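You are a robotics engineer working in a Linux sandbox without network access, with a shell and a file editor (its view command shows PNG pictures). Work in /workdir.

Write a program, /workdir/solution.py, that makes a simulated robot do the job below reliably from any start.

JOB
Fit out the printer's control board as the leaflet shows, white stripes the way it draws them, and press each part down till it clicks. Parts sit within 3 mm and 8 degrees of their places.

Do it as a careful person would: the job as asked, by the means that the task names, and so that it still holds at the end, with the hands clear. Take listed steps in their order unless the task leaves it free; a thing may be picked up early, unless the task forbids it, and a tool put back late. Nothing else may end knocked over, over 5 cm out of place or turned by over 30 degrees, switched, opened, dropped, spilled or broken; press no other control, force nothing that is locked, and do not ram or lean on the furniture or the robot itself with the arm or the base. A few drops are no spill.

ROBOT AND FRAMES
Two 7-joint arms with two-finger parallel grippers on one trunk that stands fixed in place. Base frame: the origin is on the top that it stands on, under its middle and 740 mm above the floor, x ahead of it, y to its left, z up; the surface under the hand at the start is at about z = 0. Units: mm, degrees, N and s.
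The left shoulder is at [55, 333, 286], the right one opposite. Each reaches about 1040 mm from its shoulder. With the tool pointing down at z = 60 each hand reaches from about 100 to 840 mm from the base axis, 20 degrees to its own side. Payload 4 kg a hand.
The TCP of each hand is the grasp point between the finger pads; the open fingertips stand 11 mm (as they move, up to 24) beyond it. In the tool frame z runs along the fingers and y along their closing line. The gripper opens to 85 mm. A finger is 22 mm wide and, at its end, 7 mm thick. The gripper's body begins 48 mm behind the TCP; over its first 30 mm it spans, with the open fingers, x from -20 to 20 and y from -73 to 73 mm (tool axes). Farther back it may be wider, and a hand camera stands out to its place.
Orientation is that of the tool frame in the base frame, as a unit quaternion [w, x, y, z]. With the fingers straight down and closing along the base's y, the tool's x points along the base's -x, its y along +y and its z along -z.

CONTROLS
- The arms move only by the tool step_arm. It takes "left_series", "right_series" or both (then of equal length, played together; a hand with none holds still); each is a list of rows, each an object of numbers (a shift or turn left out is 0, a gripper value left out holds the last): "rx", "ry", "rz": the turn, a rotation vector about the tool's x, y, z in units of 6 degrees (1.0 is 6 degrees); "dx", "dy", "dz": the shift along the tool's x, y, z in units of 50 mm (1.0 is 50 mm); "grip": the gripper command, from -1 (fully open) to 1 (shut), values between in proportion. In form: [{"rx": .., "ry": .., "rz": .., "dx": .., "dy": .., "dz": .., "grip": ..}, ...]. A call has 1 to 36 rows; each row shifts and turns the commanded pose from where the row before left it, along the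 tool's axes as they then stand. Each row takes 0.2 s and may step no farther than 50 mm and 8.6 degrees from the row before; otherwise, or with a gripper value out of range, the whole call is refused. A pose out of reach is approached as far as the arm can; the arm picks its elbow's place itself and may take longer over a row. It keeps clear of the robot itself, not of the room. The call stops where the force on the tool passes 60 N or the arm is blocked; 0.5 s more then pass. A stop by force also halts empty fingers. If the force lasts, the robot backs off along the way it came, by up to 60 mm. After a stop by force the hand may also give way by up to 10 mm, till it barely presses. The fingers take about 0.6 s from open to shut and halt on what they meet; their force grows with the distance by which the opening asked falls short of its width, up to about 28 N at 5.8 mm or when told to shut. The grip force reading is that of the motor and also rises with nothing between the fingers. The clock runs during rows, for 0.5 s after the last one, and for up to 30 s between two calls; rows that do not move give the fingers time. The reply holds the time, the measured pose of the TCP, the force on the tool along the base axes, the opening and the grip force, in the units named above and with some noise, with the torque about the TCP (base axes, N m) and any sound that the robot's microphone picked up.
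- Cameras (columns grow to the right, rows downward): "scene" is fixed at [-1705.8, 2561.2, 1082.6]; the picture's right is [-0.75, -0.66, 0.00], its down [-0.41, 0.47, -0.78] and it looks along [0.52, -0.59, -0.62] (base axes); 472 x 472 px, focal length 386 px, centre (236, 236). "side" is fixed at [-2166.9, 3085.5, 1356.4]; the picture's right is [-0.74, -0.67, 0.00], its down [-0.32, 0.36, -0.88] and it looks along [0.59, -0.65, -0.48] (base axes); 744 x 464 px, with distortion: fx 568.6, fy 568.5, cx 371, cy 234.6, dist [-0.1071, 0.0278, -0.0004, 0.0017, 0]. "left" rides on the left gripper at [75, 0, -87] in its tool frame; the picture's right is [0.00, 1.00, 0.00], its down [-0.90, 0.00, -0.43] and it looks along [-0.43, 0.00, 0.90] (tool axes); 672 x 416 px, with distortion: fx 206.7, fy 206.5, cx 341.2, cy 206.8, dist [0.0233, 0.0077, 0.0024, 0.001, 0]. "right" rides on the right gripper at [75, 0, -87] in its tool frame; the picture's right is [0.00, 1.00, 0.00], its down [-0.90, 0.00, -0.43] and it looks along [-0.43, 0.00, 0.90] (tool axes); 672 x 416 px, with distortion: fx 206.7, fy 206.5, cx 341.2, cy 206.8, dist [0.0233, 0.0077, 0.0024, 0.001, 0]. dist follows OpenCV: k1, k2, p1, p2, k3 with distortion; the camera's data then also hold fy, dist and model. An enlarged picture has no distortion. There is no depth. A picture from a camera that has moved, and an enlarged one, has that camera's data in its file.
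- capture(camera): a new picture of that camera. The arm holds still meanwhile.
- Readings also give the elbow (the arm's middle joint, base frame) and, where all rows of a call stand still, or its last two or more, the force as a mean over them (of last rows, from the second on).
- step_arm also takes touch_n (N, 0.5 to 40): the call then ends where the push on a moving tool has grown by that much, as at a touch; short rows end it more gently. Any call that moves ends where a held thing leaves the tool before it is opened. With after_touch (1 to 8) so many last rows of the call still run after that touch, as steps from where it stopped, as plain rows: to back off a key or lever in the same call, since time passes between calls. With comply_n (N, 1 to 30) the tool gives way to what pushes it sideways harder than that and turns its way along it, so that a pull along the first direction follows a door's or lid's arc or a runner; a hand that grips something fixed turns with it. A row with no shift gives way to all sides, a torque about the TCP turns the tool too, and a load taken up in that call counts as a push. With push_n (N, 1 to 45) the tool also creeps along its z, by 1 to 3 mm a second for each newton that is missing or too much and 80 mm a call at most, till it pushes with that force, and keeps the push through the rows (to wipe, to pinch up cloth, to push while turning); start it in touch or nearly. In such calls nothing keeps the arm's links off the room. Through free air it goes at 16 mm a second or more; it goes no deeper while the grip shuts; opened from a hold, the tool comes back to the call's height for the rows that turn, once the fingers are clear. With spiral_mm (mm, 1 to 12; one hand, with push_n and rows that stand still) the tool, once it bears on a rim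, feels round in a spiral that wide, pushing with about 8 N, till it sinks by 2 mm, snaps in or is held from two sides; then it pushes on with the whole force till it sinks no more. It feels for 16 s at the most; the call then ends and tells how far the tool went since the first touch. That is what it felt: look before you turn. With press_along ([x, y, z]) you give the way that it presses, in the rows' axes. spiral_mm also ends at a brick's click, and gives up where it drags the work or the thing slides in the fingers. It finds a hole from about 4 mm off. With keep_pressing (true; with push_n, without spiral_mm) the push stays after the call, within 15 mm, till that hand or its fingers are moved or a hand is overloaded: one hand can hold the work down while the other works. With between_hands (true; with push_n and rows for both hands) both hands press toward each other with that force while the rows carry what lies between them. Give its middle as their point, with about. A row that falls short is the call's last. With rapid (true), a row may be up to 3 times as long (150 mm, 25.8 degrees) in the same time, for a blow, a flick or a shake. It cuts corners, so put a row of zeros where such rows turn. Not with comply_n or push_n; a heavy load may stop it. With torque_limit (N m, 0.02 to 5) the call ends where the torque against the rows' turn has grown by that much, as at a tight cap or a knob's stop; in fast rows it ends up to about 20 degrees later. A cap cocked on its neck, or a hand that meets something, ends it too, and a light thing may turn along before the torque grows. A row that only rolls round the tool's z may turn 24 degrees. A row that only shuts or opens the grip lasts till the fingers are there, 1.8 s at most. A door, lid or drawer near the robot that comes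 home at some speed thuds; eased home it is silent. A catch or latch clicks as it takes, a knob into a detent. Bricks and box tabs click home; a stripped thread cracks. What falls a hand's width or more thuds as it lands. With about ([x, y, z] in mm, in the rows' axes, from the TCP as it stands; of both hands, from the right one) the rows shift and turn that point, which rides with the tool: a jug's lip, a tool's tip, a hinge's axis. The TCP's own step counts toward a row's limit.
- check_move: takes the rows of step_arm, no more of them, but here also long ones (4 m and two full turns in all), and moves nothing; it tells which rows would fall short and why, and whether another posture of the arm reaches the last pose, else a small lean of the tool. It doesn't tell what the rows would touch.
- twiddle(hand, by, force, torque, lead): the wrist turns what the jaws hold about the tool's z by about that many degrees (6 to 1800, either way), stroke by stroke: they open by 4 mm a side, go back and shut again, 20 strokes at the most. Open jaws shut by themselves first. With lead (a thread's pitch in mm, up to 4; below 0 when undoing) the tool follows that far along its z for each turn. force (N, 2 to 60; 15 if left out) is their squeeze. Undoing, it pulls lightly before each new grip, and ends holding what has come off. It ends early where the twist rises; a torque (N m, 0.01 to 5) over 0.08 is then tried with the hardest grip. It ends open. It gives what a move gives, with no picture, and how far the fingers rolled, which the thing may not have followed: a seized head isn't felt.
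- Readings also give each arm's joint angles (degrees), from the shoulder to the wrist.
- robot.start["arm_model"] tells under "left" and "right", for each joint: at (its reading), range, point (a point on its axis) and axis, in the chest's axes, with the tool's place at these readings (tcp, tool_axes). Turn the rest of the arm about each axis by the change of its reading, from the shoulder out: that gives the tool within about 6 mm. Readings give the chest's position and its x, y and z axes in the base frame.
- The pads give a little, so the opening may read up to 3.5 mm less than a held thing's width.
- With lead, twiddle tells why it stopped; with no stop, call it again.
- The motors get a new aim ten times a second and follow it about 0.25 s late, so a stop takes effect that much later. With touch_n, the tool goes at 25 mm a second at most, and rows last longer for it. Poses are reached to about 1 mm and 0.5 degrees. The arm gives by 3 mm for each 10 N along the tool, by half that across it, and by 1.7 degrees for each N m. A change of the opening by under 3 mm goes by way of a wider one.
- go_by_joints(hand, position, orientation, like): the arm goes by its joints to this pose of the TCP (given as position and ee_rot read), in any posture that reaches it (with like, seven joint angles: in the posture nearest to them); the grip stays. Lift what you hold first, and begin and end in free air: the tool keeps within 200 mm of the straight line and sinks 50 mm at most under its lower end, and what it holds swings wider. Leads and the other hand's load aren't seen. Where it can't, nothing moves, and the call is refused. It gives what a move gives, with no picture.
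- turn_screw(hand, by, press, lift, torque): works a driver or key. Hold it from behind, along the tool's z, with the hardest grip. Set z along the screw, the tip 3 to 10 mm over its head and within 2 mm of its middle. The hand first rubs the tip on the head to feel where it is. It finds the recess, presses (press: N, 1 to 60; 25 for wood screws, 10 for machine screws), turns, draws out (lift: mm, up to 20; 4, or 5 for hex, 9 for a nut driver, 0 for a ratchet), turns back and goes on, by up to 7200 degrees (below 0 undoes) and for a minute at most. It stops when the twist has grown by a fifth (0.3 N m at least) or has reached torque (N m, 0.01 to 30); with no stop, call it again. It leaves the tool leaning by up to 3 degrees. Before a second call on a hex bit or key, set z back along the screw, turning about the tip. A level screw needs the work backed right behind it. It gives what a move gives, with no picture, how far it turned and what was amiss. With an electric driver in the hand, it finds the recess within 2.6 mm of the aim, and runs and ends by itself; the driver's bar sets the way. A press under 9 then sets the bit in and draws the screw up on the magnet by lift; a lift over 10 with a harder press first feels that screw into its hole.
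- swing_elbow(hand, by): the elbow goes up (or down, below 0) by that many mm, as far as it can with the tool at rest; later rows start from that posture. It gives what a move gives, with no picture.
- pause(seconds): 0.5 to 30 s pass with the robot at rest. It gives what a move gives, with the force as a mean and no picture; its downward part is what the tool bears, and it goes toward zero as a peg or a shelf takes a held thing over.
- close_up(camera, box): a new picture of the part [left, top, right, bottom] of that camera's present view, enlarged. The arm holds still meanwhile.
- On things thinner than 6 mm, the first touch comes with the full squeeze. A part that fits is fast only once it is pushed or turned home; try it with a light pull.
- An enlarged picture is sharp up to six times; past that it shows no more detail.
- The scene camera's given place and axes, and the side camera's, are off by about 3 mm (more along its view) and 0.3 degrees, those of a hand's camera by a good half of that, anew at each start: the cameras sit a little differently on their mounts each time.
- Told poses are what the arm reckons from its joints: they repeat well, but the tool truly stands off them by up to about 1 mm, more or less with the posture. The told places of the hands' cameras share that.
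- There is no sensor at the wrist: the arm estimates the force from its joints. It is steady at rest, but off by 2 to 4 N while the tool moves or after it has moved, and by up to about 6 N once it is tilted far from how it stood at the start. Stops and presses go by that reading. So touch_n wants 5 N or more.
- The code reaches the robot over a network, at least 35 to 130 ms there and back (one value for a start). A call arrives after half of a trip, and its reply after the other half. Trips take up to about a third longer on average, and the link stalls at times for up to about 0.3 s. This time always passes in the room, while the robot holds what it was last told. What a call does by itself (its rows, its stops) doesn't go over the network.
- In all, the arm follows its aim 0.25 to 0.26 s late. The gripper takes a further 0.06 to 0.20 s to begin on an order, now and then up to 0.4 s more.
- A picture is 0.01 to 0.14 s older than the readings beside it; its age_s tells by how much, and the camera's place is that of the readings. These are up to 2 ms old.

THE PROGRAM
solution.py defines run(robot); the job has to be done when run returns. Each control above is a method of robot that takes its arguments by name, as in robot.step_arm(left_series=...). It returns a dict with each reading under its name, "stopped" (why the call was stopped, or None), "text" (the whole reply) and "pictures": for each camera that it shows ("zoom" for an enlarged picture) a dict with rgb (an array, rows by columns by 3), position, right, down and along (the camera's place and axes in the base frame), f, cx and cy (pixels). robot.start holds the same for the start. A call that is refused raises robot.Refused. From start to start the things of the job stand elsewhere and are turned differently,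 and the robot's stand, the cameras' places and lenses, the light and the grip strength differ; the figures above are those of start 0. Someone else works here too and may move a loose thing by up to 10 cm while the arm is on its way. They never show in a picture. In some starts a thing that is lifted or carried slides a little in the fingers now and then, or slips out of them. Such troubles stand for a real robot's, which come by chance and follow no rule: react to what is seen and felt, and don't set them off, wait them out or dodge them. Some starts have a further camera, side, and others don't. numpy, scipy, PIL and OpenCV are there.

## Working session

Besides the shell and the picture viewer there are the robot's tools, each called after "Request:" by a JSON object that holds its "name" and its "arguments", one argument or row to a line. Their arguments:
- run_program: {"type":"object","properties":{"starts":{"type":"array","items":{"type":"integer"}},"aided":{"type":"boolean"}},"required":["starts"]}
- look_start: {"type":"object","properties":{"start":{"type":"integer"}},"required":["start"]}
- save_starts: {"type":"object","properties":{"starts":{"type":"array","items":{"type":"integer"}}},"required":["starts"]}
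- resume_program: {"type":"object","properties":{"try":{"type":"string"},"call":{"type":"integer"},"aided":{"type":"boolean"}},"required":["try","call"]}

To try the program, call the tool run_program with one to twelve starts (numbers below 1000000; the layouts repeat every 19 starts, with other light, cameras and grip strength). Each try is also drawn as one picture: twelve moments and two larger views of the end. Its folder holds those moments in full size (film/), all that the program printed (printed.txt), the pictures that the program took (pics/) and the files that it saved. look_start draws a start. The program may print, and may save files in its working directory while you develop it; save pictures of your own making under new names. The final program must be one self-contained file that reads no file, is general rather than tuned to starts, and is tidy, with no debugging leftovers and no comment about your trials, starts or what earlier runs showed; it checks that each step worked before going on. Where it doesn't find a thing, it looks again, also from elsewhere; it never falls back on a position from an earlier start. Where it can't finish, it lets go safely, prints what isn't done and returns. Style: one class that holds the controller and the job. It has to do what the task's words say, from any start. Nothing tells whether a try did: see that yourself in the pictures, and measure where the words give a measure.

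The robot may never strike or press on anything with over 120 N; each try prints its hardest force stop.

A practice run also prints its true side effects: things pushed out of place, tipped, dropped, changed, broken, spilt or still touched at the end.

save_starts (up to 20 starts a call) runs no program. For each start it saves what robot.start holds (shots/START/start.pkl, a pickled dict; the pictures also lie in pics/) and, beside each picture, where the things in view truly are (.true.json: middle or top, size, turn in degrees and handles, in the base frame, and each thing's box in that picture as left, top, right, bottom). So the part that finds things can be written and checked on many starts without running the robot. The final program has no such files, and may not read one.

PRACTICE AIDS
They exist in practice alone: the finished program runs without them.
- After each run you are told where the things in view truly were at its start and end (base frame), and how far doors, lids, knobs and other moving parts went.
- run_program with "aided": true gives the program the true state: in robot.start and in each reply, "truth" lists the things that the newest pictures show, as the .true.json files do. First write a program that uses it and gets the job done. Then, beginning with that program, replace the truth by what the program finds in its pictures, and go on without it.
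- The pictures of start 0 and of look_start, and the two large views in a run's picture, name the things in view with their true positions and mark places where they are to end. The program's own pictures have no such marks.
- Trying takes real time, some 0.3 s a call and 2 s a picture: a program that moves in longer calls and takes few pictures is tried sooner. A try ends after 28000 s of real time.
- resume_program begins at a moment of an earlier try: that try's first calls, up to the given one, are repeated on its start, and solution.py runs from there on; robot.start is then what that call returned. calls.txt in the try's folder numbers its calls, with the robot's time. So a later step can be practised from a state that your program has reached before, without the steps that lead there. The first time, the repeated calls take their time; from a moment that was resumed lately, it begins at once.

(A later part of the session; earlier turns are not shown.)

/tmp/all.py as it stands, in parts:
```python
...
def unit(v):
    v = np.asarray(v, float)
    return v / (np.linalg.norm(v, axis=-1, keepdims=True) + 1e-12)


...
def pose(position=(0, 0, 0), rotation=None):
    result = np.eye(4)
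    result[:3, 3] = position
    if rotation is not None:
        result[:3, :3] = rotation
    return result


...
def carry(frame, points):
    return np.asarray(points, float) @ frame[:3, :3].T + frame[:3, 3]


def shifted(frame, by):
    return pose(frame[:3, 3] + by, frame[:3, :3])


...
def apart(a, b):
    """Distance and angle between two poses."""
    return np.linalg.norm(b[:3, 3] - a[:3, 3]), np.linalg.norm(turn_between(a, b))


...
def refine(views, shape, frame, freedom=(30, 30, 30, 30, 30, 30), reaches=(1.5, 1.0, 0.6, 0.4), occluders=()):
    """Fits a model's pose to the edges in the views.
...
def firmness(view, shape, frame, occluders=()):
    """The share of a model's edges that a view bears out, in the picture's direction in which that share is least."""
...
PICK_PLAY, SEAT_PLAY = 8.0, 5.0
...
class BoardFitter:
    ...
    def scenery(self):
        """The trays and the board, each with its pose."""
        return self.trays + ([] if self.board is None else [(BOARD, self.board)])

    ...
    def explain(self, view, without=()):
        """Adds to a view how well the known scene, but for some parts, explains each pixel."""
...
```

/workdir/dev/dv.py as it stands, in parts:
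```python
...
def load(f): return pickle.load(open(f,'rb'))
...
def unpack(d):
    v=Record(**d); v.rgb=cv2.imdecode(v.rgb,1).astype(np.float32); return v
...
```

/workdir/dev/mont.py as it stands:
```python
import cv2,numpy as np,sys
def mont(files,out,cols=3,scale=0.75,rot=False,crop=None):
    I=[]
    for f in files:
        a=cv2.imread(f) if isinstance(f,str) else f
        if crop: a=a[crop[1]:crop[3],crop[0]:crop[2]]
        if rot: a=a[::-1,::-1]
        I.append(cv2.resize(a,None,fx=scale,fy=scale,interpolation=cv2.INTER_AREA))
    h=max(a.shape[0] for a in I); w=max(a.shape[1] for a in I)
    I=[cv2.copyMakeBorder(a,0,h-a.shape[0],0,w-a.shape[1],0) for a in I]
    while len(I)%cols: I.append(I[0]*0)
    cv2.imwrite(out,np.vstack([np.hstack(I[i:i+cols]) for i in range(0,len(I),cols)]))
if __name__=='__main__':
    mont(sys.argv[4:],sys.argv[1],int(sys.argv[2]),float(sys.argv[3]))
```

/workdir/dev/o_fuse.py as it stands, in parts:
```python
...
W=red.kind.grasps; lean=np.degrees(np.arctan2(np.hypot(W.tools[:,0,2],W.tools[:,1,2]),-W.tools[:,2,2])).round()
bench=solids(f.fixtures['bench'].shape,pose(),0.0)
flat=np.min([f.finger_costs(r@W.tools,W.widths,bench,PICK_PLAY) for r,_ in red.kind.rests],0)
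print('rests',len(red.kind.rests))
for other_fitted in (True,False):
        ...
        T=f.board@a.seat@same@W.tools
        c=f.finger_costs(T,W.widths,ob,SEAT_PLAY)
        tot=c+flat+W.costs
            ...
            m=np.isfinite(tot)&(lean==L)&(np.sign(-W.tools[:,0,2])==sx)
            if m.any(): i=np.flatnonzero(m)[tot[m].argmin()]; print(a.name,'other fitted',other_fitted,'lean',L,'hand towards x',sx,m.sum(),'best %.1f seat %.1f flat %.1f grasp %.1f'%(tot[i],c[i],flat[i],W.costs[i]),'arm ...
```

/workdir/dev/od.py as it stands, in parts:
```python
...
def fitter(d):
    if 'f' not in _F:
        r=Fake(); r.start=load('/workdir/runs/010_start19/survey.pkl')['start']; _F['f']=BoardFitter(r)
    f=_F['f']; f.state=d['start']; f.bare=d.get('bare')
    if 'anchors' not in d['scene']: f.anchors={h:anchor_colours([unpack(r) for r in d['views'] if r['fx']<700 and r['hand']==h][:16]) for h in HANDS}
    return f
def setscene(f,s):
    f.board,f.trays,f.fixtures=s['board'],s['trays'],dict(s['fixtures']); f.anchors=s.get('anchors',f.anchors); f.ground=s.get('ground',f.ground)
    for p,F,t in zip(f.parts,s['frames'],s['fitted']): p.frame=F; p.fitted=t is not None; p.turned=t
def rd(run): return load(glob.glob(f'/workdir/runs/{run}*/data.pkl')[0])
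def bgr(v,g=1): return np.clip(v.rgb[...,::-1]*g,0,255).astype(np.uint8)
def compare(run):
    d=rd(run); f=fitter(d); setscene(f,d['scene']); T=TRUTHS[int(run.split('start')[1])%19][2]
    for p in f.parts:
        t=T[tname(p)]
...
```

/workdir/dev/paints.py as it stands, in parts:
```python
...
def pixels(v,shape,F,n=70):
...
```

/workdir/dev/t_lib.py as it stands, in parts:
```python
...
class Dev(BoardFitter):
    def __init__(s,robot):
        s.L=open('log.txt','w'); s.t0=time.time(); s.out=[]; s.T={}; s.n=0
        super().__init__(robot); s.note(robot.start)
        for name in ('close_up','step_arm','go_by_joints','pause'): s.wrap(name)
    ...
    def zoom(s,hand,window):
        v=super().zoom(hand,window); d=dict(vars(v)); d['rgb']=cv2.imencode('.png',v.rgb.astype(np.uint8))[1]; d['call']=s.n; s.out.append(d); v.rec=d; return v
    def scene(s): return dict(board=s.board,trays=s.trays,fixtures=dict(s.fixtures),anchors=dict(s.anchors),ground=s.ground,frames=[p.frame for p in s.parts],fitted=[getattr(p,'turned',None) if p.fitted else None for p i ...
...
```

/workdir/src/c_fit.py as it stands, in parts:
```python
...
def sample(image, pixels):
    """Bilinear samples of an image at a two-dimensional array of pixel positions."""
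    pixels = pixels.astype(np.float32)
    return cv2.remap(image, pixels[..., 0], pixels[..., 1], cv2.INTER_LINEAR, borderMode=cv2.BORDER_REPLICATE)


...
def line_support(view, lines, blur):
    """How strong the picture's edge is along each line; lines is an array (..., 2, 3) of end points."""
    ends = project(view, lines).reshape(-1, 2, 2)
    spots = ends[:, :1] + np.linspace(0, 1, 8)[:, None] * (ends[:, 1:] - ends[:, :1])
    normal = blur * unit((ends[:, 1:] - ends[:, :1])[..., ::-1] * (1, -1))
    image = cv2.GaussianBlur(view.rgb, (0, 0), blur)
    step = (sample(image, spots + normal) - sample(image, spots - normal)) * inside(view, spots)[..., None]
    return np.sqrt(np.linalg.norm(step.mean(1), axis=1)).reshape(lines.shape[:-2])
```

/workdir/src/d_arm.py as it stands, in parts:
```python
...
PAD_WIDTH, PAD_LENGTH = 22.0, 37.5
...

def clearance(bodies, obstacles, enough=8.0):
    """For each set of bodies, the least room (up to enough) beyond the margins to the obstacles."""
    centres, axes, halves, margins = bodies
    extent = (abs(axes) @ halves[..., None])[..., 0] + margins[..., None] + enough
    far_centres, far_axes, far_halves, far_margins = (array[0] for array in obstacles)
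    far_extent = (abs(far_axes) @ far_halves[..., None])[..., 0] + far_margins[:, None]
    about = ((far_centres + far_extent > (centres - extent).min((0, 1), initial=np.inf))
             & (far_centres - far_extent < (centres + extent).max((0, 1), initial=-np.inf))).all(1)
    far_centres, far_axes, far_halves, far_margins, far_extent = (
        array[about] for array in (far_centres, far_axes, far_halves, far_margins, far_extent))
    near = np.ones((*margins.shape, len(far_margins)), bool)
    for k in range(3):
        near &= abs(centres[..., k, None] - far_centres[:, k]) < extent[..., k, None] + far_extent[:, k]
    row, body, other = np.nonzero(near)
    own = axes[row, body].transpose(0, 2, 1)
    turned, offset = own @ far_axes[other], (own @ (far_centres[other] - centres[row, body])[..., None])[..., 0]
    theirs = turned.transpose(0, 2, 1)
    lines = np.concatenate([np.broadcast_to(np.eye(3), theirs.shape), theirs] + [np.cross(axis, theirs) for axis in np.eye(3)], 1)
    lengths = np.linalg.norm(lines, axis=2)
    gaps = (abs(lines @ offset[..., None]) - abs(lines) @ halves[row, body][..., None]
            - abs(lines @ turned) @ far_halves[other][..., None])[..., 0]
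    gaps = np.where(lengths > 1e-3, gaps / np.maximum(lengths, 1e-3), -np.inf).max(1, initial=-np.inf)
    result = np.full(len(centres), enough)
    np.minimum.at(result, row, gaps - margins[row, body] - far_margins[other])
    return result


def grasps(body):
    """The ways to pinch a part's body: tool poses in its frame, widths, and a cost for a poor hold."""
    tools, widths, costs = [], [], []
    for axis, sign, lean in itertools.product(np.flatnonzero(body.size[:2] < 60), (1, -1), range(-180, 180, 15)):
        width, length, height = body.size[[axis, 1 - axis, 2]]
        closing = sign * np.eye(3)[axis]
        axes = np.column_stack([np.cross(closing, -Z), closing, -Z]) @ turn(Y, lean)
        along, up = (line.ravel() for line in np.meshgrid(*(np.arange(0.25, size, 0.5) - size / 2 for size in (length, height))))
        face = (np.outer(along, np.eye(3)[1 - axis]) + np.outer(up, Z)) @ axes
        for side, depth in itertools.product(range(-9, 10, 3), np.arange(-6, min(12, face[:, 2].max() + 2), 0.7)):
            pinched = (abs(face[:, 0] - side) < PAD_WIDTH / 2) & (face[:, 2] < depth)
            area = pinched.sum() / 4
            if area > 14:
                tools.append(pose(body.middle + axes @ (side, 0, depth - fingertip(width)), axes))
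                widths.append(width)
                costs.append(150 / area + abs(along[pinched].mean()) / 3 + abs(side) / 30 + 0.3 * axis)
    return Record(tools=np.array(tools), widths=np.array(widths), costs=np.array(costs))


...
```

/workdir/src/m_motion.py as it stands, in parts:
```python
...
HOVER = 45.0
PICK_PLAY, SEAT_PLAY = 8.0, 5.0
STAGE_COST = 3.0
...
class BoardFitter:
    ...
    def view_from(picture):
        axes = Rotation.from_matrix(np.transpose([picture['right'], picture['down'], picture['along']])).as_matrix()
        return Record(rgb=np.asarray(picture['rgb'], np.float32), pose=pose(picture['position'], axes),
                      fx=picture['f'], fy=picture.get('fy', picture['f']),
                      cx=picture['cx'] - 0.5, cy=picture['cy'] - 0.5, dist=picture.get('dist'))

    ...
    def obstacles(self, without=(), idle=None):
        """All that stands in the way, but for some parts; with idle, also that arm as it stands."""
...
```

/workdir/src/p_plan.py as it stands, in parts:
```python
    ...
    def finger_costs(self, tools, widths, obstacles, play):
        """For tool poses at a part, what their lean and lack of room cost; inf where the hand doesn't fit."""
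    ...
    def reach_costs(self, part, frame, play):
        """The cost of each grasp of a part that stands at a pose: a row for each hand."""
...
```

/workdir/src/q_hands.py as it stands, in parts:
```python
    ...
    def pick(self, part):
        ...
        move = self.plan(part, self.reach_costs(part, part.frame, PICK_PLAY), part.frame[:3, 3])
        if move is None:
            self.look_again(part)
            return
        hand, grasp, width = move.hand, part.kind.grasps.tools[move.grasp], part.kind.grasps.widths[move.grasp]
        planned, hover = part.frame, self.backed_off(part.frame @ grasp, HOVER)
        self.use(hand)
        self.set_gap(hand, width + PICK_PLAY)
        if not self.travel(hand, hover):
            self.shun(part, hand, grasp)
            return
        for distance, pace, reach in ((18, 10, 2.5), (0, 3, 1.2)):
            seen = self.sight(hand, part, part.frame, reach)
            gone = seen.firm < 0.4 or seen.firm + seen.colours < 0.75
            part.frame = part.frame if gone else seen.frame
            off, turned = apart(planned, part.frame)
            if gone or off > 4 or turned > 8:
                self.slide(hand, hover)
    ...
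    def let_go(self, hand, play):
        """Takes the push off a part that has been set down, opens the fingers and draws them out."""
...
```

```bash
cd /workdir && cat src/f_match.py; sed -n 1,92p src/a_geom.py | grep -E '^def |^class |^[A-Z]'; cat dev/dv.py
```

```text
# ------------------------------------------------------------------ telling a part and its pose

PATCH, SPINS = 32, 36


def templates(shape):
    """How a model looks from all round: the axes of each look in its frame, and a mask for each paint."""
    heights = np.linspace(-1, 1, 242)[1:-1]
    around = np.arange(len(heights)) * math.pi * (3 - math.sqrt(5))
    level = np.sqrt(1 - heights ** 2)
    axes = np.array([aligning(Z, along) for along in np.column_stack([level * np.cos(around), level * np.sin(around), heights])])
    cell = np.linalg.norm(shape.size) / (PATCH - 3)
    line = (np.arange(PATCH) - (PATCH - 1) / 2) * cell
    grid = np.stack([*np.meshgrid(line, line), np.full((PATCH, PATCH), -100)], -1).reshape(-1, 3)
    labels = []
    for look in axes:
        distance, which, _ = cast(shape, shape.middle + grid @ look.T, np.tile(look[:, 2], (len(grid), 1)))
        labels.append(np.where(np.isfinite(distance), np.array(shape.paints)[which], ''))
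    return Record(axes=axes, cell=cell, masks={paint: (np.array(labels) == paint).astype(np.float32) for paint in set(shape.paints)})


def evidence(painted, usual):
    """How much more each pixel speaks for a paint than for the background, from -1 to 1.

    usual is how well the background explains each pixel, and NaN where nothing can be told.
    """
    return np.nan_to_num(np.log((painted + 0.1) / (usual + 0.1)) / math.log(11))


def likely_poses(view, point, kind, colour, count):
    """The poses near a point at which a part best explains a view, each with the area (mm2) that speaks for it."""
    looks, room = kind.templates, 6
    axes = aligning(view.pose[:3, 2], point - view.pose[:3, 3]) @ view.pose[:3, :3]
    side = PATCH + 2 * room
    line = (np.arange(3 * side) - (3 * side - 1) / 2) * looks.cell / 2
    pixels = project(view, point + np.stack(np.meshgrid(line, line), -1) @ axes[:, :2].T)
    tones, usual = sample(view.tones, pixels), np.where(inside(view, pixels), sample(view.usual, pixels), np.nan)
    scores = 0.0
    for paint, masks in looks.masks.items():
        image = cv2.blur(evidence(share(tones, paint_of(paint, colour)), usual).astype(np.float32), (3, 3))
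        spun = []
        for spin in range(SPINS):
            linear = 2 * turn(Z, 360 * spin / SPINS)[:2, :2]
            matrix = np.column_stack([linear, (3 * side - 1) / 2 - linear.sum(1) * (side - 1) / 2])
            spun.append(cv2.warpAffine(image, matrix, (side, side), flags=cv2.INTER_LINEAR | cv2.WARP_INVERSE_MAP))
        windows = np.lib.stride_tricks.sliding_window_view(np.array(spun), (PATCH, PATCH), (1, 2))
        scores = scores + windows.reshape(-1, PATCH * PATCH) @ masks.T
    scores = scores.reshape(SPINS, -1, len(looks.axes)) * looks.cell ** 2
    shifts, scores = scores.argmax(1).ravel(), scores.max(1).ravel()
    spins = np.array([axes @ turn(Z, 360 * spin / SPINS) for spin in range(SPINS)])
    rotations = (spins[:, None] @ looks.axes.transpose(0, 2, 1)).reshape(-1, 3, 3)
    ranks, found = scores + 0.05 * abs(scores.max()) * (abs(rotations[:, 2]).max(1) > 0.985), []
    while len(found) < count:
        best = ranks.argmax()
        row, column = divmod(shifts[best], 2 * room + 1)
        middle = point + spins[best // len(looks.axes)] @ (column - room, row - room, 0) * looks.cell
        found.append((pose(middle - rotations[best] @ kind.looks.middle, rotations[best]), scores[best]))
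        for same in kind.turns:
            ranks[np.einsum('nij,ij->n', rotations, rotations[best] @ same[:3, :3]) > 2.75] = -np.inf
    return found


def paint_match(view, shape, frame, colour, unexplained=0.0):
    """How well a view bears out a model at a pose: by its paints (-1 to 1), and by the shades of its faces (0 to 1).

    unexplained is the area (mm2) of the blob that the model should account for.
    """
    outline = project(view, carry(frame, shape.corners))
    grid = np.stack(np.meshgrid(*np.linspace(outline.min(0), outline.max(0), 60).T), -1)
    rays = rays_through(view, grid).reshape(-1, 3) @ frame[:3, :3]
    distance, which, face = cast(shape, carry(inverse(frame), view.pose[:3, 3]), rays)
    tones, usual = sample(view.tones, grid).reshape(-1, 3), sample(view.usual, grid).ravel()
    seen = np.isfinite(distance + usual) & inside(view, grid).ravel()
    if seen.sum() < 20:
        return 0.0, 0.0
    tones, usual, which, face = tones[seen], usual[seen], which[seen], face[seen]
    paints, index = np.unique(shape.paints, return_inverse=True)
    speaking = sum(evidence(share(tones[index[which] == k], paint_of(paint, colour)), usual[index[which] == k]).sum()
                   for k, paint in enumerate(paints))
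    cell = np.ptp(outline, axis=0).prod() * (pixel_size(view, carry(frame, shape.middle)) / 59) ** 2
    possible = max(evidence(1.0, usual).sum(), unexplained / cell, 0.3 * len(usual))
    tops = np.unique(shape.high[:, 2], return_inverse=True)[1]
    groups = np.unique((tops[which] * len(paints) + index[which]) * 6 + face, return_inverse=True)[1]
    shades = np.log(tones[:, 2] + 0.1)
    means = np.bincount(groups, shades) / np.bincount(groups)
    return max(-1.0, speaking / possible), means[groups].var() / (shades.var() + 0.003)


def own_colour(view, shape, frame, colour):
    """How well a colour suits the faces of a model that bear the part's own, from 0 to 1; 0 where few of them show."""
    outline = project(view, carry(frame, shape.corners))
    grid = np.stack(np.meshgrid(*np.linspace(outline.min(0), outline.max(0), 60).T), -1)
    distance, which, _ = cast(shape, carry(inverse(frame), view.pose[:3, 3]), rays_through(view, grid).reshape(-1, 3) @ frame[:3, :3])
    own = np.isfinite(distance) & (np.array(shape.paints)[which] == 'own')
    return float(share(sample(view.tones, grid).reshape(-1, 3)[own], colour).mean()) if own.sum() > 400 else 0.0


def blob_near(view, point):
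    """The pixels of what the background doesn't explain at a point, thin lines left out."""
    pixel = pixel_size(view, point)
    disc = cv2.getStructuringElement(cv2.MORPH_ELLIPSE, (int(2.2 / pixel) | 1,) * 2)
    mask = cv2.morphologyEx(((view.usual < 0.5) & view.ground).astype(np.uint8), cv2.MORPH_OPEN, disc)
    patches = ndimage.label(cv2.morphologyEx(mask, cv2.MORPH_CLOSE, disc))[0]
    rows, columns = np.nonzero(patches)
    nearness = np.exp(-np.square((np.column_stack([columns, rows]) - project(view, point)) * pixel / 12).sum(1))
    weights = np.bincount(patches[rows, columns], nearness, minlength=1) * pixel ** 2
    return (patches == weights.argmax()) & (weights.max() > 3)


def laid_flat(kind, frame):
    """The nearest pose at which a face of a part's body is level."""
    up = abs(frame[2, :3]).argmax()
    rotation = aligning(frame[:3, up] * np.sign(frame[2, up]), Z) @ frame[:3, :3]
    return pose(carry(frame, kind.body.middle) - rotation @ kind.body.middle, rotation)


def look_alikes(kind, frame):
    """The poses at which a part's body has about the same outline as at this one."""
    body, rotations = kind.body, []
    for other in Rotation.create_group('O').as_matrix():
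        fresh = not any(np.allclose(other, known @ same[:3, :3]) for known in rotations for same in kind.turns)
        if fresh and np.allclose(abs(other) @ body.size, body.size, rtol=0.2):
            rotations.append(other)
    return [frame @ pose(body.middle - rotation @ body.middle, rotation) for rotation in rotations]


def stripe_turn(view, kind, frame):
    """The turn about its z that puts a part's stripe where a view shows it, or None where no stripe shows."""
    stripe = kind.looks.paints.index('white')
    shares = np.stack(np.meshgrid(np.linspace(0.2, 0.8, 9), (0.35, 0.5, 0.65), 1.0), -1)[:, :, 0]
    spots = kind.looks.low[stripe] + shares * (kind.looks.high - kind.looks.low)[stripe]
    if angle(frame[:3, 2], view.pose[:3, 3] - frame[:3, 3]) > 75:
        return None
    turns = [pose(rotation=turn(Z, yaw)) for yaw in range(0, 360, 90 if np.ptp(kind.body.size[:2]) < 1 else 180)]
    whiteness = np.array([np.median(sample(view.rgb, project(view, carry(frame @ one, spots))).min(-1)) for one in turns])
    return turns[whiteness.argmax()] if whiteness.max() > 1.1 * np.sort(whiteness)[-2] else None


def squeezed(kind, hold):
    """How a part that lay at a pose in the tool's frame sits once the pads have shut on it."""
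    across = abs(hold[1, :3]).argmax()
    rotation = aligning(hold[:3, across] * np.sign(hold[1, across]), Y) @ hold[:3, :3]
    return pose(carry(hold, kind.body.middle) * (1, 0, 1) - rotation @ kind.body.middle, rotation)


def fit_in_fingers(view, kind, hold):
    """A held part's pose in the tool's frame, and how firm that fit is. hold is where it was; it may have slid since."""
    local = Record(**{**vars(view), 'pose': inverse(view.tool) @ view.pose})
    fingers, middle = [(finger_model(view.gap), pose())], carry(hold, kind.body.middle)

    def fitted(frame, freedom, reaches):
        frame = refine([local], kind.looks, frame, freedom, reaches, fingers)[0]
        return frame, firmness(local, kind.looks, frame, fingers)

    kept = fitted(hold, (0.25, 0.25, 0.25, 0.3, 0.3, 0.3), (0.8, 0.6, 0.4))
    if kept[1] > 0.8:
        return kept
    across = unit(np.cross(Y, middle - local.pose[:3, 3]))
    slid = [fitted(pose(middle + shift * across, turn(Y, lean)) @ shifted(hold, -middle), (2, 0.5, 2, 1, 8, 1), (2, 1.2, 0.7, 0.4))
            for shift in (0, -2, 2, -4.5, 4.5, -7, 7) for lean in (0, -12, 12, -25, 25)]
    slid = max(slid, key=lambda one: one[1] - 0.008 * apart(hold, one[0])[0] - 0.002 * apart(hold, one[0])[1])
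    return slid if slid[1] > kept[1] + 0.15 else kept
X, Y, Z = np.eye(3)
CORNERS = np.array(list(itertools.product((0, 1), repeat=3)), bool)
def unit(v):
def turn(axis, degrees):
def pose(position=(0, 0, 0), rotation=None):
def inverse(frame):
def carry(frame, points):
def shifted(frame, by):
def turn_between(a, b):
def apart(a, b):
def angle(a, b):
def aligning(a, b):
def box(paint, width, depth, bottom, top, x=0.0, y=0.0, radius=0.0):
def model(boxes):
def cast(shape, origin, rays):
import sys,pickle,glob,time; sys.path.insert(0,'/workdir/dev')
from mont import mont
open('/tmp/all.py','w').write(''.join(open(_f).read() for _f in sorted(glob.glob('/workdir/src/[a-z]_*.py')))); exec(compile(open('/tmp/all.py').read(),'/tmp/all.py','exec'))
np.set_printoptions(precision=2,suppress=True,linewidth=170)
def load(f): return pickle.load(open(f,'rb'))
def mkview(p):
    R=Rotation.from_matrix(np.array([p['right'],p['down'],p['along']]).T).as_matrix()
    return Record(rgb=p['rgb'].astype(np.float32),pose=pose(p['position'],R),fx=p['f'],fy=p.get('fy',p['f']),cx=p['cx']-.5,cy=p['cy']-.5,dist=p.get('dist'))
def draw(view,items,occ=(),size=None,pad=25,gain=1.3):
    im=np.clip(view.rgb[:,:,::-1]*gain,0,255).astype(np.uint8); k=2
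    im=cv2.resize(im,None,fx=k,fy=k,interpolation=cv2.INTER_CUBIC); Q=[]
    for shape,frame in items:
        e=visible_edges(view,shape,frame,occ); q=(project(view,carry(frame,e.points))+.5)*k-.5
        Q.append((project(view,carry(frame,shape.corners))+.5)*k)
        for a in q: cv2.circle(im,(int(round(a[0])),int(round(a[1]))),1,(0,255,255),-1)
    if size:
        Q=np.vstack(Q); c=(Q.min(0)+Q.max(0))/2; h=(Q.max(0)-Q.min(0)).max()/2+pad; s=size/2/h
        im=cv2.warpAffine(cv2.GaussianBlur(im,(0,0),max(.3,.35/s)),np.array([[s,0,size/2-s*c[0]],[0,s,size/2-s*c[1]]]),(size,size),flags=cv2.INTER_LINEAR)
    return im
def unpack(d):
    v=Record(**d); v.rgb=cv2.imdecode(v.rgb,1).astype(np.float32); return v
def show(im,name='m',gain=1):
    cv2.imwrite(f'/workdir/pics/{name}.png',np.clip(im[...,::-1]*gain,0,255).astype(np.uint8))
```

```bash
cd /workdir && cat src/e_paint.py | sed -n 1,183p; cat dev/o_plan.py
```

```text
# ------------------------------------------------------------------ colours
# Tones are hue, saturation and brightness, balanced so that the bench and the lightest things keep their colours.

BENCH_COLOUR, LIGHT_COLOUR = np.array([0.762, 0.895, 1.0]), np.array([1.6, 1.555, 1.43])
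ANY_HUE = (-180, 360)
PAINTS = {
    'bench': ((192, 217), (0.15, 0.32), (0.3, 1.35)),
    'blue': ((205, 232), (0.34, 2), (0.3, 9)),
    'green': ((110, 170), (0.2, 2), (0.15, 9)),
    'red': ((-15, 11), (0.25, 2), (0.2, 9)),
    'orange': ((12, 33), (0.38, 2), (0.2, 9)),
    'yellow': ((35, 60), (0.42, 2), (0.4, 9)),
    'purple': ((245, 295), (0.2, 2), (0.15, 9)),
    'brass': ((28, 62), (0.08, 0.6), (0.45, 9)),
    'tray': ((20, 65), (0.055, 0.28), (0.6, 9)),
    'black': (ANY_HUE, (-1, 0.2), (-1, 0.58)),
    'grey': (ANY_HUE, (-1, 0.11), (0.45, 1.35)),
    'pale': (ANY_HUE, (-1, 0.11), (0.7, 1.8)),
    'steel': (ANY_HUE, (-1, 0.14), (0.45, 9)),
    'glare': (ANY_HUE, (-1, 0.24), (0.7, 9)),
    'white': (ANY_HUE, (-1, 0.16), (1.15, 9)),
}


def anchor_colours(views):
    """The commonest bluish colour in some pictures, and that of their lightest things."""
    logs = np.log(np.vstack([view.rgb[::8, ::8].reshape(-1, 3) for view in views]) + 6)
    tints, blueness = logs - logs.mean(1, keepdims=True), logs[:, 2] - logs[:, 0]
    colour = np.median(logs[blueness > np.percentile(blueness, 80)], 0)
    for _ in range(5):
        alike = (np.linalg.norm(tints - colour + colour.mean(), axis=1) < 0.06) & (abs(logs.mean(1) - colour.mean()) < 0.4)
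        colour = np.median(logs[alike], 0)
    lightest = logs[np.argsort(logs.mean(1))[int(0.95 * len(logs)):]]
    return np.exp(colour), np.exp(np.median(lightest, 0))


def tones_of(view, anchors):
    bench, light = anchors
    colours = cv2.GaussianBlur(view.rgb, (0, 0), 0.7) + 6
    gains = np.log(BENCH_COLOUR / bench), np.log(LIGHT_COLOUR / light)
    lightness = np.clip((colours.mean(2, keepdims=True) - bench.mean()) / (light.mean() - bench.mean()), 0, 1)
    balanced = (colours * np.exp(gains[0] + lightness * (gains[1] - gains[0]))).astype(np.float32)
    tones = cv2.cvtColor(balanced, cv2.COLOR_RGB2HSV)
    tones[..., 0] = (tones[..., 0] + 35) % 360 - 35
    return tones


def share(tones, paint):
    """How well each pixel's tone suits a paint, from 0 to 1."""
    if ' or ' in paint:
        return np.maximum.reduce([share(tones, one) for one in paint.split(' or ')])
    result = 1.0
    for k, ((low, high), softness) in enumerate(zip(PAINTS[paint], (10, 0.06, 0.2))):
        result = result * np.clip(np.minimum(tones[..., k] - low, high - tones[..., k]) / softness + 0.5, 0, 1)
    return result


def paint_of(name, colour):
    return name.replace('own', colour)


def silhouette(view, shape, frame, margin, boxes=None):
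    """The pixels that a model's boxes, grown by a margin, cover."""
    mask = np.zeros(view.rgb.shape[:2], np.uint8)
    grown = carry(frame, shape.corners.reshape(-1, 8, 3) + margin * (2 * CORNERS - 1))
    for corners in grown if boxes is None else grown[boxes]:
        if ((corners - view.pose[:3, 3]) @ view.pose[:3, 2]).max() > 20:
            cv2.fillConvexPoly(mask, cv2.convexHull(project(view, corners).clip(-2e4, 2e4).astype(np.int32)), 1)
    return mask.view(bool)


# ------------------------------------------------------------------ the plan of the bench
# A plan is an array with a row for each CELL mm along y and a column for each along x.

CELL = 2.0
PLAN_X, PLAN_Y = np.arange(0, 860, CELL), np.arange(-780, 1100, CELL)


def plan_to_picture(view, height):
    lens = np.array([[view.fx, 0, view.cx], [0, view.fy, view.cy], [0, 0, 1]])
    return lens @ inverse(view.pose)[:3] @ np.array([[CELL, 0, PLAN_X[0]], [0, CELL, PLAN_Y[0]], [0, 0, height], [0, 0, 1]])


def plan_of(view, image, height):
    """An image of a view laid on the level plane at a height; NaN where it doesn't reach."""
    return cv2.warpPerspective(image.astype(np.float32), plan_to_picture(view, height), (len(PLAN_X), len(PLAN_Y)),
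                               flags=cv2.INTER_LINEAR | cv2.WARP_INVERSE_MAP, borderValue=np.nan)


def paint_plan(views, paint, height):
    """How much of a paint the views show, on average, at each place at a height."""
    total, count = 0.0, 1e-3
    for view in views:
        plan = plan_of(view, share(view.tones, paint), height)
        total, count = total + np.nan_to_num(plan), count + np.isfinite(plan)
    return (total / count).astype(np.float32)


def locate(views, shape, colour):
    """Some poses at which a big flat model, with bare bench round it, matches the paints from above, and how well."""
    ring = 8.0
    step = 2 * CELL
    reach = math.ceil((np.hypot(*shape.size[:2]) / 2 + ring) / step)
    line = np.arange(-2 * reach, 2 * reach + 1) * CELL
    spots = np.stack([*np.meshgrid(line, line), np.full((len(line),) * 2, 100.0)], -1)
    distance, which, _ = cast(shape, spots.reshape(-1, 3), np.tile(-Z, (spots[..., 0].size, 1)))
    paints = np.where(np.isfinite(distance), np.array([paint_of(name, colour) for name in shape.paints])[which], '')
    paints[(paints == '') & (abs(spots[..., :2]) < shape.size[:2] / 2 + ring).all(-1).ravel()] = 'bench'
    layers = []
    for paint in set(paints) - {''}:
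        mask = paints == paint
        height = np.median(np.maximum(0, 100 - distance[mask]))
        layers.append((cv2.pyrDown(paint_plan(views, paint, height)), mask.reshape(len(line), -1) / np.float32(mask.sum() ** 0.75)))
    yaws, scores, found = np.arange(0, 360, 5), [], []
    for yaw in yaws:
        rotation = cv2.getRotationMatrix2D((2 * reach, 2 * reach), -int(yaw), 1)
        scores.append(sum(cv2.filter2D(plan, -1, cv2.pyrDown(cv2.warpAffine(kernel, rotation, kernel.shape)),
                                       borderType=cv2.BORDER_CONSTANT) for plan, kernel in layers))
    scores = np.array(scores) * 4 / sum(kernel.sum() for _, kernel in layers)
    while len(found) < 3:
        k, row, column = np.unravel_index(scores.argmax(), scores.shape)
        found.append((pose((PLAN_X[2 * column], PLAN_Y[2 * row], 0), turn(Z, yaws[k])), scores.max()))
        scores[:, max(0, row - 20):row + 20, max(0, column - 20):column + 20] = 0
    return found


def rectangles(mask):
    """Covers a mask with rectangles: first row, first column, rows and columns of each."""
    left = mask.copy()
    for row, column in np.argwhere(mask):
        if left[row, column]:
            columns = np.argmin(np.append(mask[row, column:], False))
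            rows = np.argmin(np.append(mask[row:, column:column + columns].all(1), False))
            left[row:row + rows, column:column + columns] = False
            yield row, column, rows, columns


def opened(mask, size):
    """The parts of a plan's mask that are at least so many mm wide."""
    square = np.ones((int(size / CELL) | 1,) * 2, np.uint8)
    return cv2.morphologyEx(mask.astype(np.uint8), cv2.MORPH_OPEN, square).view(bool)


def boxes_over(heights):
    """Boxes that cover a plan of heights."""
    heights, step = ndimage.maximum_filter(heights, 3)[1::3, 1::3], 3 * CELL
    levels = (0, 14, 24, 40, 60, 85, 110, 140, 170, 200, 235, 275, 360)
    return [box('', columns * step, rows * step, 0, top, PLAN_X[1] + (column + (columns - 1) / 2) * step,
                PLAN_Y[1] + (row + (rows - 1) / 2) * step)
            for below, top in zip(levels, levels[1:]) if ((heights > below) & (heights <= top)).any()
            for row, column, rows, columns in rectangles(heights > below)]


def big_heights(big, lofty, board):
    """How tall the big things of a plan may be. The one that stands by the board is the leaflet, which leans back.

    lofty is what shows well above the bench: it adds things whose sides mirror the bench.
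    """
    patches, count = ndimage.label(big)
    leaflet = np.zeros(big.shape, bool)
    if count and board is not None:
        nearness = 1 / (100 + np.hypot(PLAN_X - board[0, 3], PLAN_Y[:, None] - board[1, 3])) ** 2
        leaflet = patches == 1 + np.argmax(ndimage.sum(nearness, patches, range(1, count + 1)))
    index, others = np.arange(len(PLAN_X)), big & ~leaflet
    depth = CELL * (index - np.maximum.accumulate(np.where(leaflet, 0, index), 1))
    lofty = opened(lofty, 30) & ndimage.maximum_filter(others, (int(260 / CELL), int(30 / CELL)))
    return np.maximum.reduce([np.minimum(2.05 * depth + 5, 275) * leaflet, 140 * ndimage.maximum_filter(others | lofty, 5),
                              360 * ndimage.binary_dilation(opened(others, 100), iterations=15, mask=others)])


def bench_outline(bare):
    """From the plan of bare bench: the plan of the whole bench top, and the pose of the wall behind it."""
    patches = ndimage.label(opened(bare, 14))[0]
    rows, columns = np.nonzero((patches > 0) & (np.bincount(patches.ravel())[patches] * CELL ** 2 > 12000))
    hull = cv2.convexHull(np.column_stack([columns, rows]).astype(np.int32))[:, 0]
    sides = np.roll(hull, -1, 0) - hull
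    far = (sides[:, 1] - 5 * abs(sides[:, 0])).argmax()
    slope = sides[far, 0] / sides[far, 1]
    corner = round(hull[far, 0] - slope * hull[far, 1])
    top = cv2.fillConvexPoly(np.zeros(bare.shape, np.uint8), cv2.convexHull(np.vstack([hull, (corner, 0)]).astype(np.int32)), 1)
    return ndimage.binary_erosion(top, iterations=3), pose((PLAN_X[0] + CELL * corner, PLAN_Y[0], 0), turn(Z, -math.degrees(slope)))
exec(open('/workdir/dev/od.py').read())
def replay(run):
    d=rd(run); f=fitter(d); setscene(f,d['scene']); V=[unpack(r) for r in d['views'] if r['fx']<700 and r['tool'][2,3]>400][:32]
    for p in f.parts: p.frame=None; p.fitted=False
    f.fixtures.pop('tall'); f.board=None; f.trays=[]; f.read_bench(V); return d,f,V
def planpic(f):
    im=np.zeros((*f.blobs.shape,3),np.uint8); im[f.bare]=(30,40,60); im[f.blobs]=255; c=lambda p:(int((p[0]-PLAN_X[0])/CELL),int((p[1]-PLAN_Y[0])/CELL))
    for name,col in (('tall',(155,155,0)),):
        s=f.fixtures[name].shape
        for lo,hi in zip(s.low,s.high): cv2.rectangle(im,c(lo),c(hi),(int(hi[2]*.7),200,0),1)
    for s in f.suspects(): cv2.circle(im,c(s.point),9,(0,255,0) if s.doubt<.3 else (255,0,0))
    return im.transpose(1,0,2)[::-1,::-1]
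if __name__=='__main__':
    ims=[]
    for run in sys.argv[1:]:
        d,f,V=replay(run); T=TRUTHS[int(run.split('start')[1])%19][2]; S=f.suspects(); out=[]
        for p in f.parts[:-1]:
            s=min(S,key=lambda s:np.linalg.norm(s.point[:2]-T[tname(p)]['centre'][:2])); e=np.linalg.norm(s.point[:2]-T[tname(p)]['centre'][:2])
            if e>9 or s.doubt>.1: out.append('%s e%.0f d%.1f'%(p.name,e,s.doubt))
        print(run,len(S),'clean',sum(s.doubt<.3 for s in S),out,flush=True); ims.append(planpic(f))
    show(np.vstack(ims[:3]))
```

```bash
cd /workdir && cat > dev/o_depth.py <<'E'
exec(open('/workdir/dev/od.py').read())
R={}
for run in ('019_start57','019_start58','019_start61','019_start70'):
    d=rd(run); f=fitter(d); P={p.name:p for p in f.parts}; seen={}
    for r in d['views']:
        if 'prior' in r and 'part' in r and r['held'] is None and r['fit'][2,3]<25 and abs(r['fit'][2,:3]).max()>.999 and seen.get(r['part'],0)<4:
            seen[r['part']]=seen.get(r['part'],0)+1
            setscene(f,r['scene']); p=P[r['part']]; v=f.explain(unpack(r),[p]); occ=v.occluders+f.scenery(); k=p.kind
            if firmness(v,k.looks,r['fit'],occ)<.7: continue
            c=carry(r['fit'],k.looks.middle); ray=unit(c-v.pose[:3,3]); out=[]
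            for s in (-3,3):
                F=refine([v],k.looks,shifted(r['fit'],s*ray),(3,3,3,5,5,5),np.geomspace(1.5,.4,5),occ)[0]; out+=[(carry(F,k.looks.middle)-c)@ray]
            R.setdefault(p.kind_name,[]).append(out+[apart(F,r['fit'])[1],np.linalg.norm(c-v.pose[:3,3])])
    for k,a in R.items(): print(run,k,len(a),np.mean(a,0),np.std(a,0))
    R={}
E
OMP_NUM_THREADS=1 python3 dev/o_depth.py
```

```text
019_start57 motor driver 10 [  0.82   1.05   0.49 159.62] [ 0.33  0.36  0.25 11.33]
019_start57 heat sink 10 [  0.16   0.86   0.54 154.5 ] [ 1.11  0.71  0.56 12.34]
019_start57 processor module 2 [  0.77   0.96   0.29 157.57] [ 0.02  0.    0.09 12.3 ]
019_start57 relay 2 [  0.26   0.39   0.55 152.77] [ 0.12  0.14  0.08 11.  ]
019_start57 fuse 4 [  0.72   2.1    0.8  167.6 ] [ 0.36  0.2   0.54 10.01]
019_start58 motor driver 10 [  0.51   0.84   0.59 160.99] [ 0.19  0.34  0.31 11.89]
019_start58 heat sink 8 [  0.2    0.73   0.23 155.9 ] [ 0.13  0.19  0.09 11.76]
019_start58 processor module 2 [  0.63   0.84   0.46 165.64] [ 0.1   0.09  0.03 12.37]
019_start58 relay 2 [  0.14   0.37   0.3  154.97] [ 0.18  0.27  0.27 11.73]
019_start61 motor driver 10 [  0.21   0.48   0.59 161.69] [ 0.33  0.3   0.78 11.84]
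019_start61 heat sink 9 [  0.38   1.     0.46 161.15] [ 0.15  0.29  0.18 11.94]
019_start61 processor module 2 [  0.32   0.83   0.49 160.28] [ 0.    0.04  0.01 12.29]
019_start61 relay 3 [ -0.21   0.07   0.6  161.75] [ 0.13  0.13  0.4  11.47]
019_start70 motor driver 8 [  0.31   0.59   0.56 162.14] [ 0.14  0.2   0.3  12.19]
019_start70 heat sink 8 [  0.03   0.64   0.37 157.97] [ 0.34  0.36  0.09 11.96]
019_start70 processor module 2 [  0.     0.16   0.8  178.71] [0.28 0.28 0.63 0.07]
019_start70 relay 3 [ -0.2    0.08   0.55 169.91] [0.65 0.82 0.32 7.99]
```

```bash
cd /workdir && cp -r src /tmp/src_019 && python3 - <<'E'
import re
def sub(f,a,b,n=1):
    s=open(f).read(); assert s.count(a)>=1,(f,a); assert n!=1 or s.count(a)==1,(f,a,s.count(a)); open(f,'w').write(s.replace(a,b))
f='src/d_arm.py'
s=open(f).read()
i=s.index('def clearance('); j=s.index('def grasps(')
s=s[:i]+'''def clearance(bodies, obstacles, enough=8.0):
    """For each set of bodies, the least room (up to enough) beyond the margins to the obstacles."""
    centres, axes, halves, margins = bodies
    if len(centres) > 256:
        return np.concatenate([clearance([array[first:first + 256] for array in bodies], obstacles, enough)
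                               for first in range(0, len(centres), 256)])
    extent = (abs(axes) @ halves[..., None])[..., 0] + margins[..., None] + enough
    far_centres, far_axes, far_halves, far_margins = (array[0] for array in obstacles)
    far_extent = (abs(far_axes) @ far_halves[..., None])[..., 0] + far_margins[:, None]
    about = np.flatnonzero(((far_centres + far_extent > (centres - extent).min((0, 1), initial=np.inf))
                            & (far_centres - far_extent < (centres + extent).max((0, 1), initial=-np.inf))).all(1))
    near = np.ones((*margins.shape, len(about)), bool)
    for k in range(3):
        near &= abs(centres[..., k, None] - far_centres[about, k]) < extent[..., k, None] + far_extent[about, k]
    row, body, other = np.nonzero(near)
    other, own = about[other], axes[row, body].transpose(0, 2, 1)
    turned, offset = own @ far_axes[other], own @ (far_centres[other] - centres[row, body])[..., None]
    spare, theirs = margins[row, body] + far_margins[other], turned.transpose(0, 2, 1)

    def gaps_along(lines, some):
        lengths = np.linalg.norm(lines, axis=2)
        gaps = (abs(lines @ offset[some]) - abs(lines) @ halves[row[some], body[some], :, None]
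                - abs(lines @ turned[some]) @ far_halves[other[some], :, None])[..., 0]
        return np.where(lengths > 1e-3, gaps / np.maximum(lengths, 1e-3), -np.inf).max(1, initial=-np.inf) - spare[some]

    gaps = gaps_along(np.concatenate([np.broadcast_to(np.eye(3), theirs.shape), theirs], 1), slice(None))
    close = gaps < enough
    gaps[close] = np.maximum(gaps[close], gaps_along(np.concatenate([np.cross(axis, theirs[close]) for axis in np.eye(3)], 1), close))
    result = np.full(len(centres), enough)
    np.minimum.at(result, row, gaps)
    return result


'''+s[j:]
open(f,'w').write(s)
sub(f,"""        for side, depth in itertools.product(range(-9, 10, 3), np.arange(-6, min(12, face[:, 2].max() + 2), 0.7)):
            pinched = (abs(face[:, 0] - side) < PAD_WIDTH / 2) & (face[:, 2] < depth)
            area = pinched.sum() / 4
            if area > 14:""","""        for side, depth in itertools.product(np.arange(-9, 9.1, 3 if length > 6 else 0.75),
                                             np.arange(-6, min(12, face[:, 2].max() + 2), 0.7)):
            pinched = (abs(face[:, 0] - side) < PAD_WIDTH / 2) & (face[:, 2] < depth)
            area = pinched.sum() / 4
            if area > 14 and depth - face[pinched, 2].min() > 2.6:""")
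# pictures stay as bytes
sub('src/m_motion.py',"rgb=np.asarray(picture['rgb'], np.float32)","rgb=np.array(picture['rgb'], np.uint8)")
sub('src/c_fit.py',"    return cv2.remap(image, pixels[..., 0], pixels[..., 1], cv2.INTER_LINEAR, borderMode=cv2.BORDER_REPLICATE)","    return np.float32(cv2.remap(image, pixels[..., 0], pixels[..., 1], cv2.INTER_LINEAR, borderMode=cv2.BORDER_REPLICATE))")
sub('src/c_fit.py',"cv2.GaussianBlur(view.rgb, (0, 0), blur)","cv2.GaussianBlur(np.float32(view.rgb), (0, 0), blur)")
sub('src/e_paint.py',"cv2.GaussianBlur(view.rgb, (0, 0), 0.7) + 6","cv2.GaussianBlur(np.float32(view.rgb), (0, 0), 0.7) + 6")
sub('src/e_paint.py',"for view in views]) + 6)","for view in views]) + 6.0)")
sub('src/m_motion.py',"PICK_PLAY, SEAT_PLAY = 8.0, 5.0","PLAY = 4.5")
sub('dev/dv.py',"v.rgb=cv2.imdecode(v.rgb,1).astype(np.float32); return v","v.rgb=cv2.imdecode(v.rgb if not isinstance(v.rgb,tuple) else np.fromfile(v.rgb[0],np.uint8,v.rgb[2],offset=v.rgb[1]),1); return v")
sub('dev/dv.py',"rgb=p['rgb'].astype(np.float32)","rgb=p['rgb']")
sub('dev/dv.py',"np.clip(view.rgb[:,:,::-1]*gain,0,255)","np.clip(view.rgb[:,:,::-1]*float(gain),0,255)")
sub('dev/od.py',"def rd(run): return load(glob.glob(f'/workdir/runs/{run}*/data.pkl')[0])","""def rd(run):
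    path=glob.glob(f'/workdir/runs/{run}*/data.pkl')[0]; d=load(path)
    for r in d['views']:
        if isinstance(r['rgb'],tuple): r['rgb']=(path.replace('data.pkl','views.bin'),*r['rgb'])
    return d""")
sub('dev/od.py',"v.rgb[...,::-1]*g","v.rgb[...,::-1]*float(g)")
sub('dev/t_lib.py',"d['rgb']=cv2.imencode('.png',v.rgb.astype(np.uint8))[1];","b=cv2.imencode('.png',v.rgb)[1].tobytes(); d['rgb']=(s.B.tell(),len(b)); s.B.write(b); s.B.flush();")
sub('dev/t_lib.py',"s.L=open('log.txt','w');","s.L=open('log.txt','w'); s.B=open('views.bin','wb');")
E
grep -n 'PLAY\|play' src/*.py | cut -c1-170; grep -n '\.rgb' src/*.py | grep -v shape | cut -c1-150
```

```text
src/d_arm.py:14:def hand_model(gap, play=0.0):
src/d_arm.py:15:    """The gripper with its camera and wrist, in the tool frame, as it opens from gap by play."""
src/d_arm.py:16:    tip, half, more = fingertip(gap), gap / 2 + play / 4, play / 2
src/m_motion.py:10:PLAY = 4.5
src/m_motion.py:114:    def hand_bodies(tools, gap, play=0.0):
src/m_motion.py:115:        shape = hand_model(gap, play)
src/p_plan.py:14:    def finger_costs(self, tools, widths, obstacles, play):
src/p_plan.py:20:            room = clearance(self.hand_bodies(self.backed_off(tools[some], distance), width, play), obstacles, 2.5)
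src/p_plan.py:34:    def reach_costs(self, part, frame, play):
src/p_plan.py:38:        costs = np.tile(self.finger_costs(tools, ways.widths, obstacles, play), (len(HANDS), 1))
src/p_plan.py:67:        room = np.minimum(*(clearance(self.hand_bodies(self.backed_off(tools, distance), ways.widths.max(), PICK_PLAY),
src/p_plan.py:74:            fingers = self.finger_costs(rest @ ways.tools, ways.widths, solids(bench.shape, pose(), 0.0), PICK_PLAY)
src/p_plan.py:89:        seated = np.array([self.reach_costs(part, self.board @ part.seat @ same, SEAT_PLAY) for same in part.kind.turns])
src/q_hands.py:85:        move = self.plan(part, self.reach_costs(part, part.frame, PICK_PLAY), part.frame[:3, 3])
src/q_hands.py:92:        self.set_gap(hand, width + PICK_PLAY)
src/q_hands.py:119:            self.set_gap(hand, width + PICK_PLAY)
src/q_hands.py:130:    def let_go(self, hand, play):
src/q_hands.py:135:        self.set_gap(hand, load.width + play)
src/q_hands.py:154:            self.let_go(hand, PICK_PLAY)
src/q_hands.py:206:            self.let_go(hand, SEAT_PLAY)
src/c_fit.py:121:    profile = sum(sample(view.rgb, line + k * tangent) for k in (-1.5, 0, 1.5)) / 3
src/c_fit.py:198:    image = cv2.GaussianBlur(np.float32(view.rgb), (0, 0), blur)
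src/e_paint.py:41:    colours = cv2.GaussianBlur(np.float32(view.rgb), (0, 0), 0.7) + 6
src/f_match.py:137:    whiteness = np.array([np.median(sample(view.rgb, project(view, carry(frame @ one, spots))).min(-1)) for one in turns])
```

```bash
cd /workdir && python3 - <<'E'
def sub(f,a,b,n=1):
    s=open(f).read(); assert s.count(a)>=1,(f,a); assert n!=1 or s.count(a)==1,(f,a,s.count(a)); open(f,'w').write(s.replace(a,b))
f='src/p_plan.py'
sub(f,"def finger_costs(self, tools, widths, obstacles, play):","def finger_costs(self, tools, widths, obstacles, play=PLAY):")
sub(f,"def reach_costs(self, part, frame, play):","def reach_costs(self, part, frame):")
sub(f,"ways.widths, obstacles, play), (len","ways.widths, obstacles), (len")
sub(f,"ways.widths.max(), PICK_PLAY)","ways.widths.max(), PLAY)")
sub(f,"pose(), 0.0), PICK_PLAY)","pose(), 0.0))")
sub(f,"@ same, SEAT_PLAY)","@ same)")
f='src/q_hands.py'
sub(f,"part.frame, PICK_PLAY), part","part.frame), part")
sub(f,"PICK_PLAY)\n        if not self.travel","PLAY)\n        if not self.travel")
sub(f,"width + PICK_PLAY","width + PLAY")
sub(f,"def let_go(self, hand, play):","def let_go(self, hand):")
sub(f,"load.width + play","load.width + PLAY")
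sub(f,"self.let_go(hand, PICK_PLAY)","self.let_go(hand)")
sub(f,"self.let_go(hand, SEAT_PLAY)","self.let_go(hand)")
sub('dev/o_fuse.py',"bench,PICK_PLAY)","bench)")
sub('dev/o_fuse.py',"ob,SEAT_PLAY)","ob)")
sub('dev/o_fuse.py',"a.seat,SEAT_PLAY)","a.seat)")
sub('dev/o_fuse.py',"print('rests',","print(len(W.costs),'rests',")
sub('dev/o_mem.py',",PICK_PLAY)",")")
E
OMP_NUM_THREADS=1 python3 dev/o_fuse.py; OMP_NUM_THREADS=1 python3 dev/o_mem.py | tail -7
cat > /tmp/a.py <<'E'
exec(open('/workdir/dev/od.py').read())
d=rd('019_start59'); f=fitter(d); r=[r for r in d['views'] if r['call']==507][0]; setscene(f,r['scene'])
s=f.fixtures['tall'].shape
for lo,hi in zip(s.low,s.high):
    if lo[1]<58<hi[1] and lo[0]<520: print(lo,hi)
r=[r for r in d['views'] if r['call']==153][0]; setscene(f,r['scene']); print('first'); s=f.fixtures['tall'].shape
for lo,hi in zip(s.low,s.high):
    if lo[1]<58<hi[1] and lo[0]<480: print(lo,hi)
E
OMP_NUM_THREADS=1 python3 /tmp/a.py
```

```text
24710 rests 4
blue fuse other fitted True lean 30 hand towards x 1 2 best 10.7 seat 0.5 flat 1.6 grasp 8.6 arm [0.53 0.76]
red fuse other fitted False lean 30 hand towards x 1 9 best 8.2 seat 0.3 flat 1.6 grasp 6.3 arm [0.32 0.54]
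red fuse other fitted False lean 45 hand towards x 1 24 best 8.4 seat 0.7 flat 1.1 grasp 6.7 arm [0.71 1.18]
blue fuse other fitted False lean 30 hand towards x -1 9 best 8.6 seat 0.3 flat 1.6 grasp 6.7 arm [0.56 0.31]
blue fuse other fitted False lean 30 hand towards x 1 2 best 10.7 seat 0.5 flat 1.6 grasp 8.6 arm [0.53 0.76]
blue fuse other fitted False lean 45 hand towards x -1 14 best 9.5 seat 0.9 flat 1.1 grasp 7.6 arm [1.08  inf]
blue fuse other fitted False lean 60 hand towards x -1 4 best 10.0 seat 1.4 flat 0.6 grasp 8.0 arm [2.36  inf]
views peak 209 now 209 traced peak 63 t 28.6
read_bench peak 445 now 402 traced peak 292 t 53.5
identify peak 445 now 404 traced peak 201 t 57.5
plan purple motor driver13668 peak 445 now 404 traced peak 84 t 58.3
plan purple heat sink14352 peak 445 now 404 traced peak 164 t 62.8
plan blue processor module14496 peak 445 now 404 traced peak 71 t 63.7
plan blue fuse24710 peak 445 now 404 traced peak 85 t 67.3
[437.  11.   0.] [647. 257.  14.]
[443.  17.   0.] [647. 257.  24.]
[ 443. -103.    0.] [629. 185.  40.]
[455.  17.   0.] [647. 257.  60.]
[ 461. -103.    0.] [629. 185.  85.]
[ 473. -103.    0.] [629. 185. 110.]
[ 485. -103.    0.] [629. 185. 140.]
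[503.  17.   0.] [647. 257. 170.]
[ 515. -103.    0.] [629. 185. 200.]Traceback (most recent call last):
  File "/tmp/a.py", line 6, in <module>
    r=[r for r in d['views'] if r['call']==153][0]; setscene(f,r['scene']); print('first'); s=f.fixtures['tall'].shape
      ~~~~~~~~~~~~~~~~~~~~~~~~~~~~~~~~~~~~~~~~~^^^
IndexError: list index out of range
```

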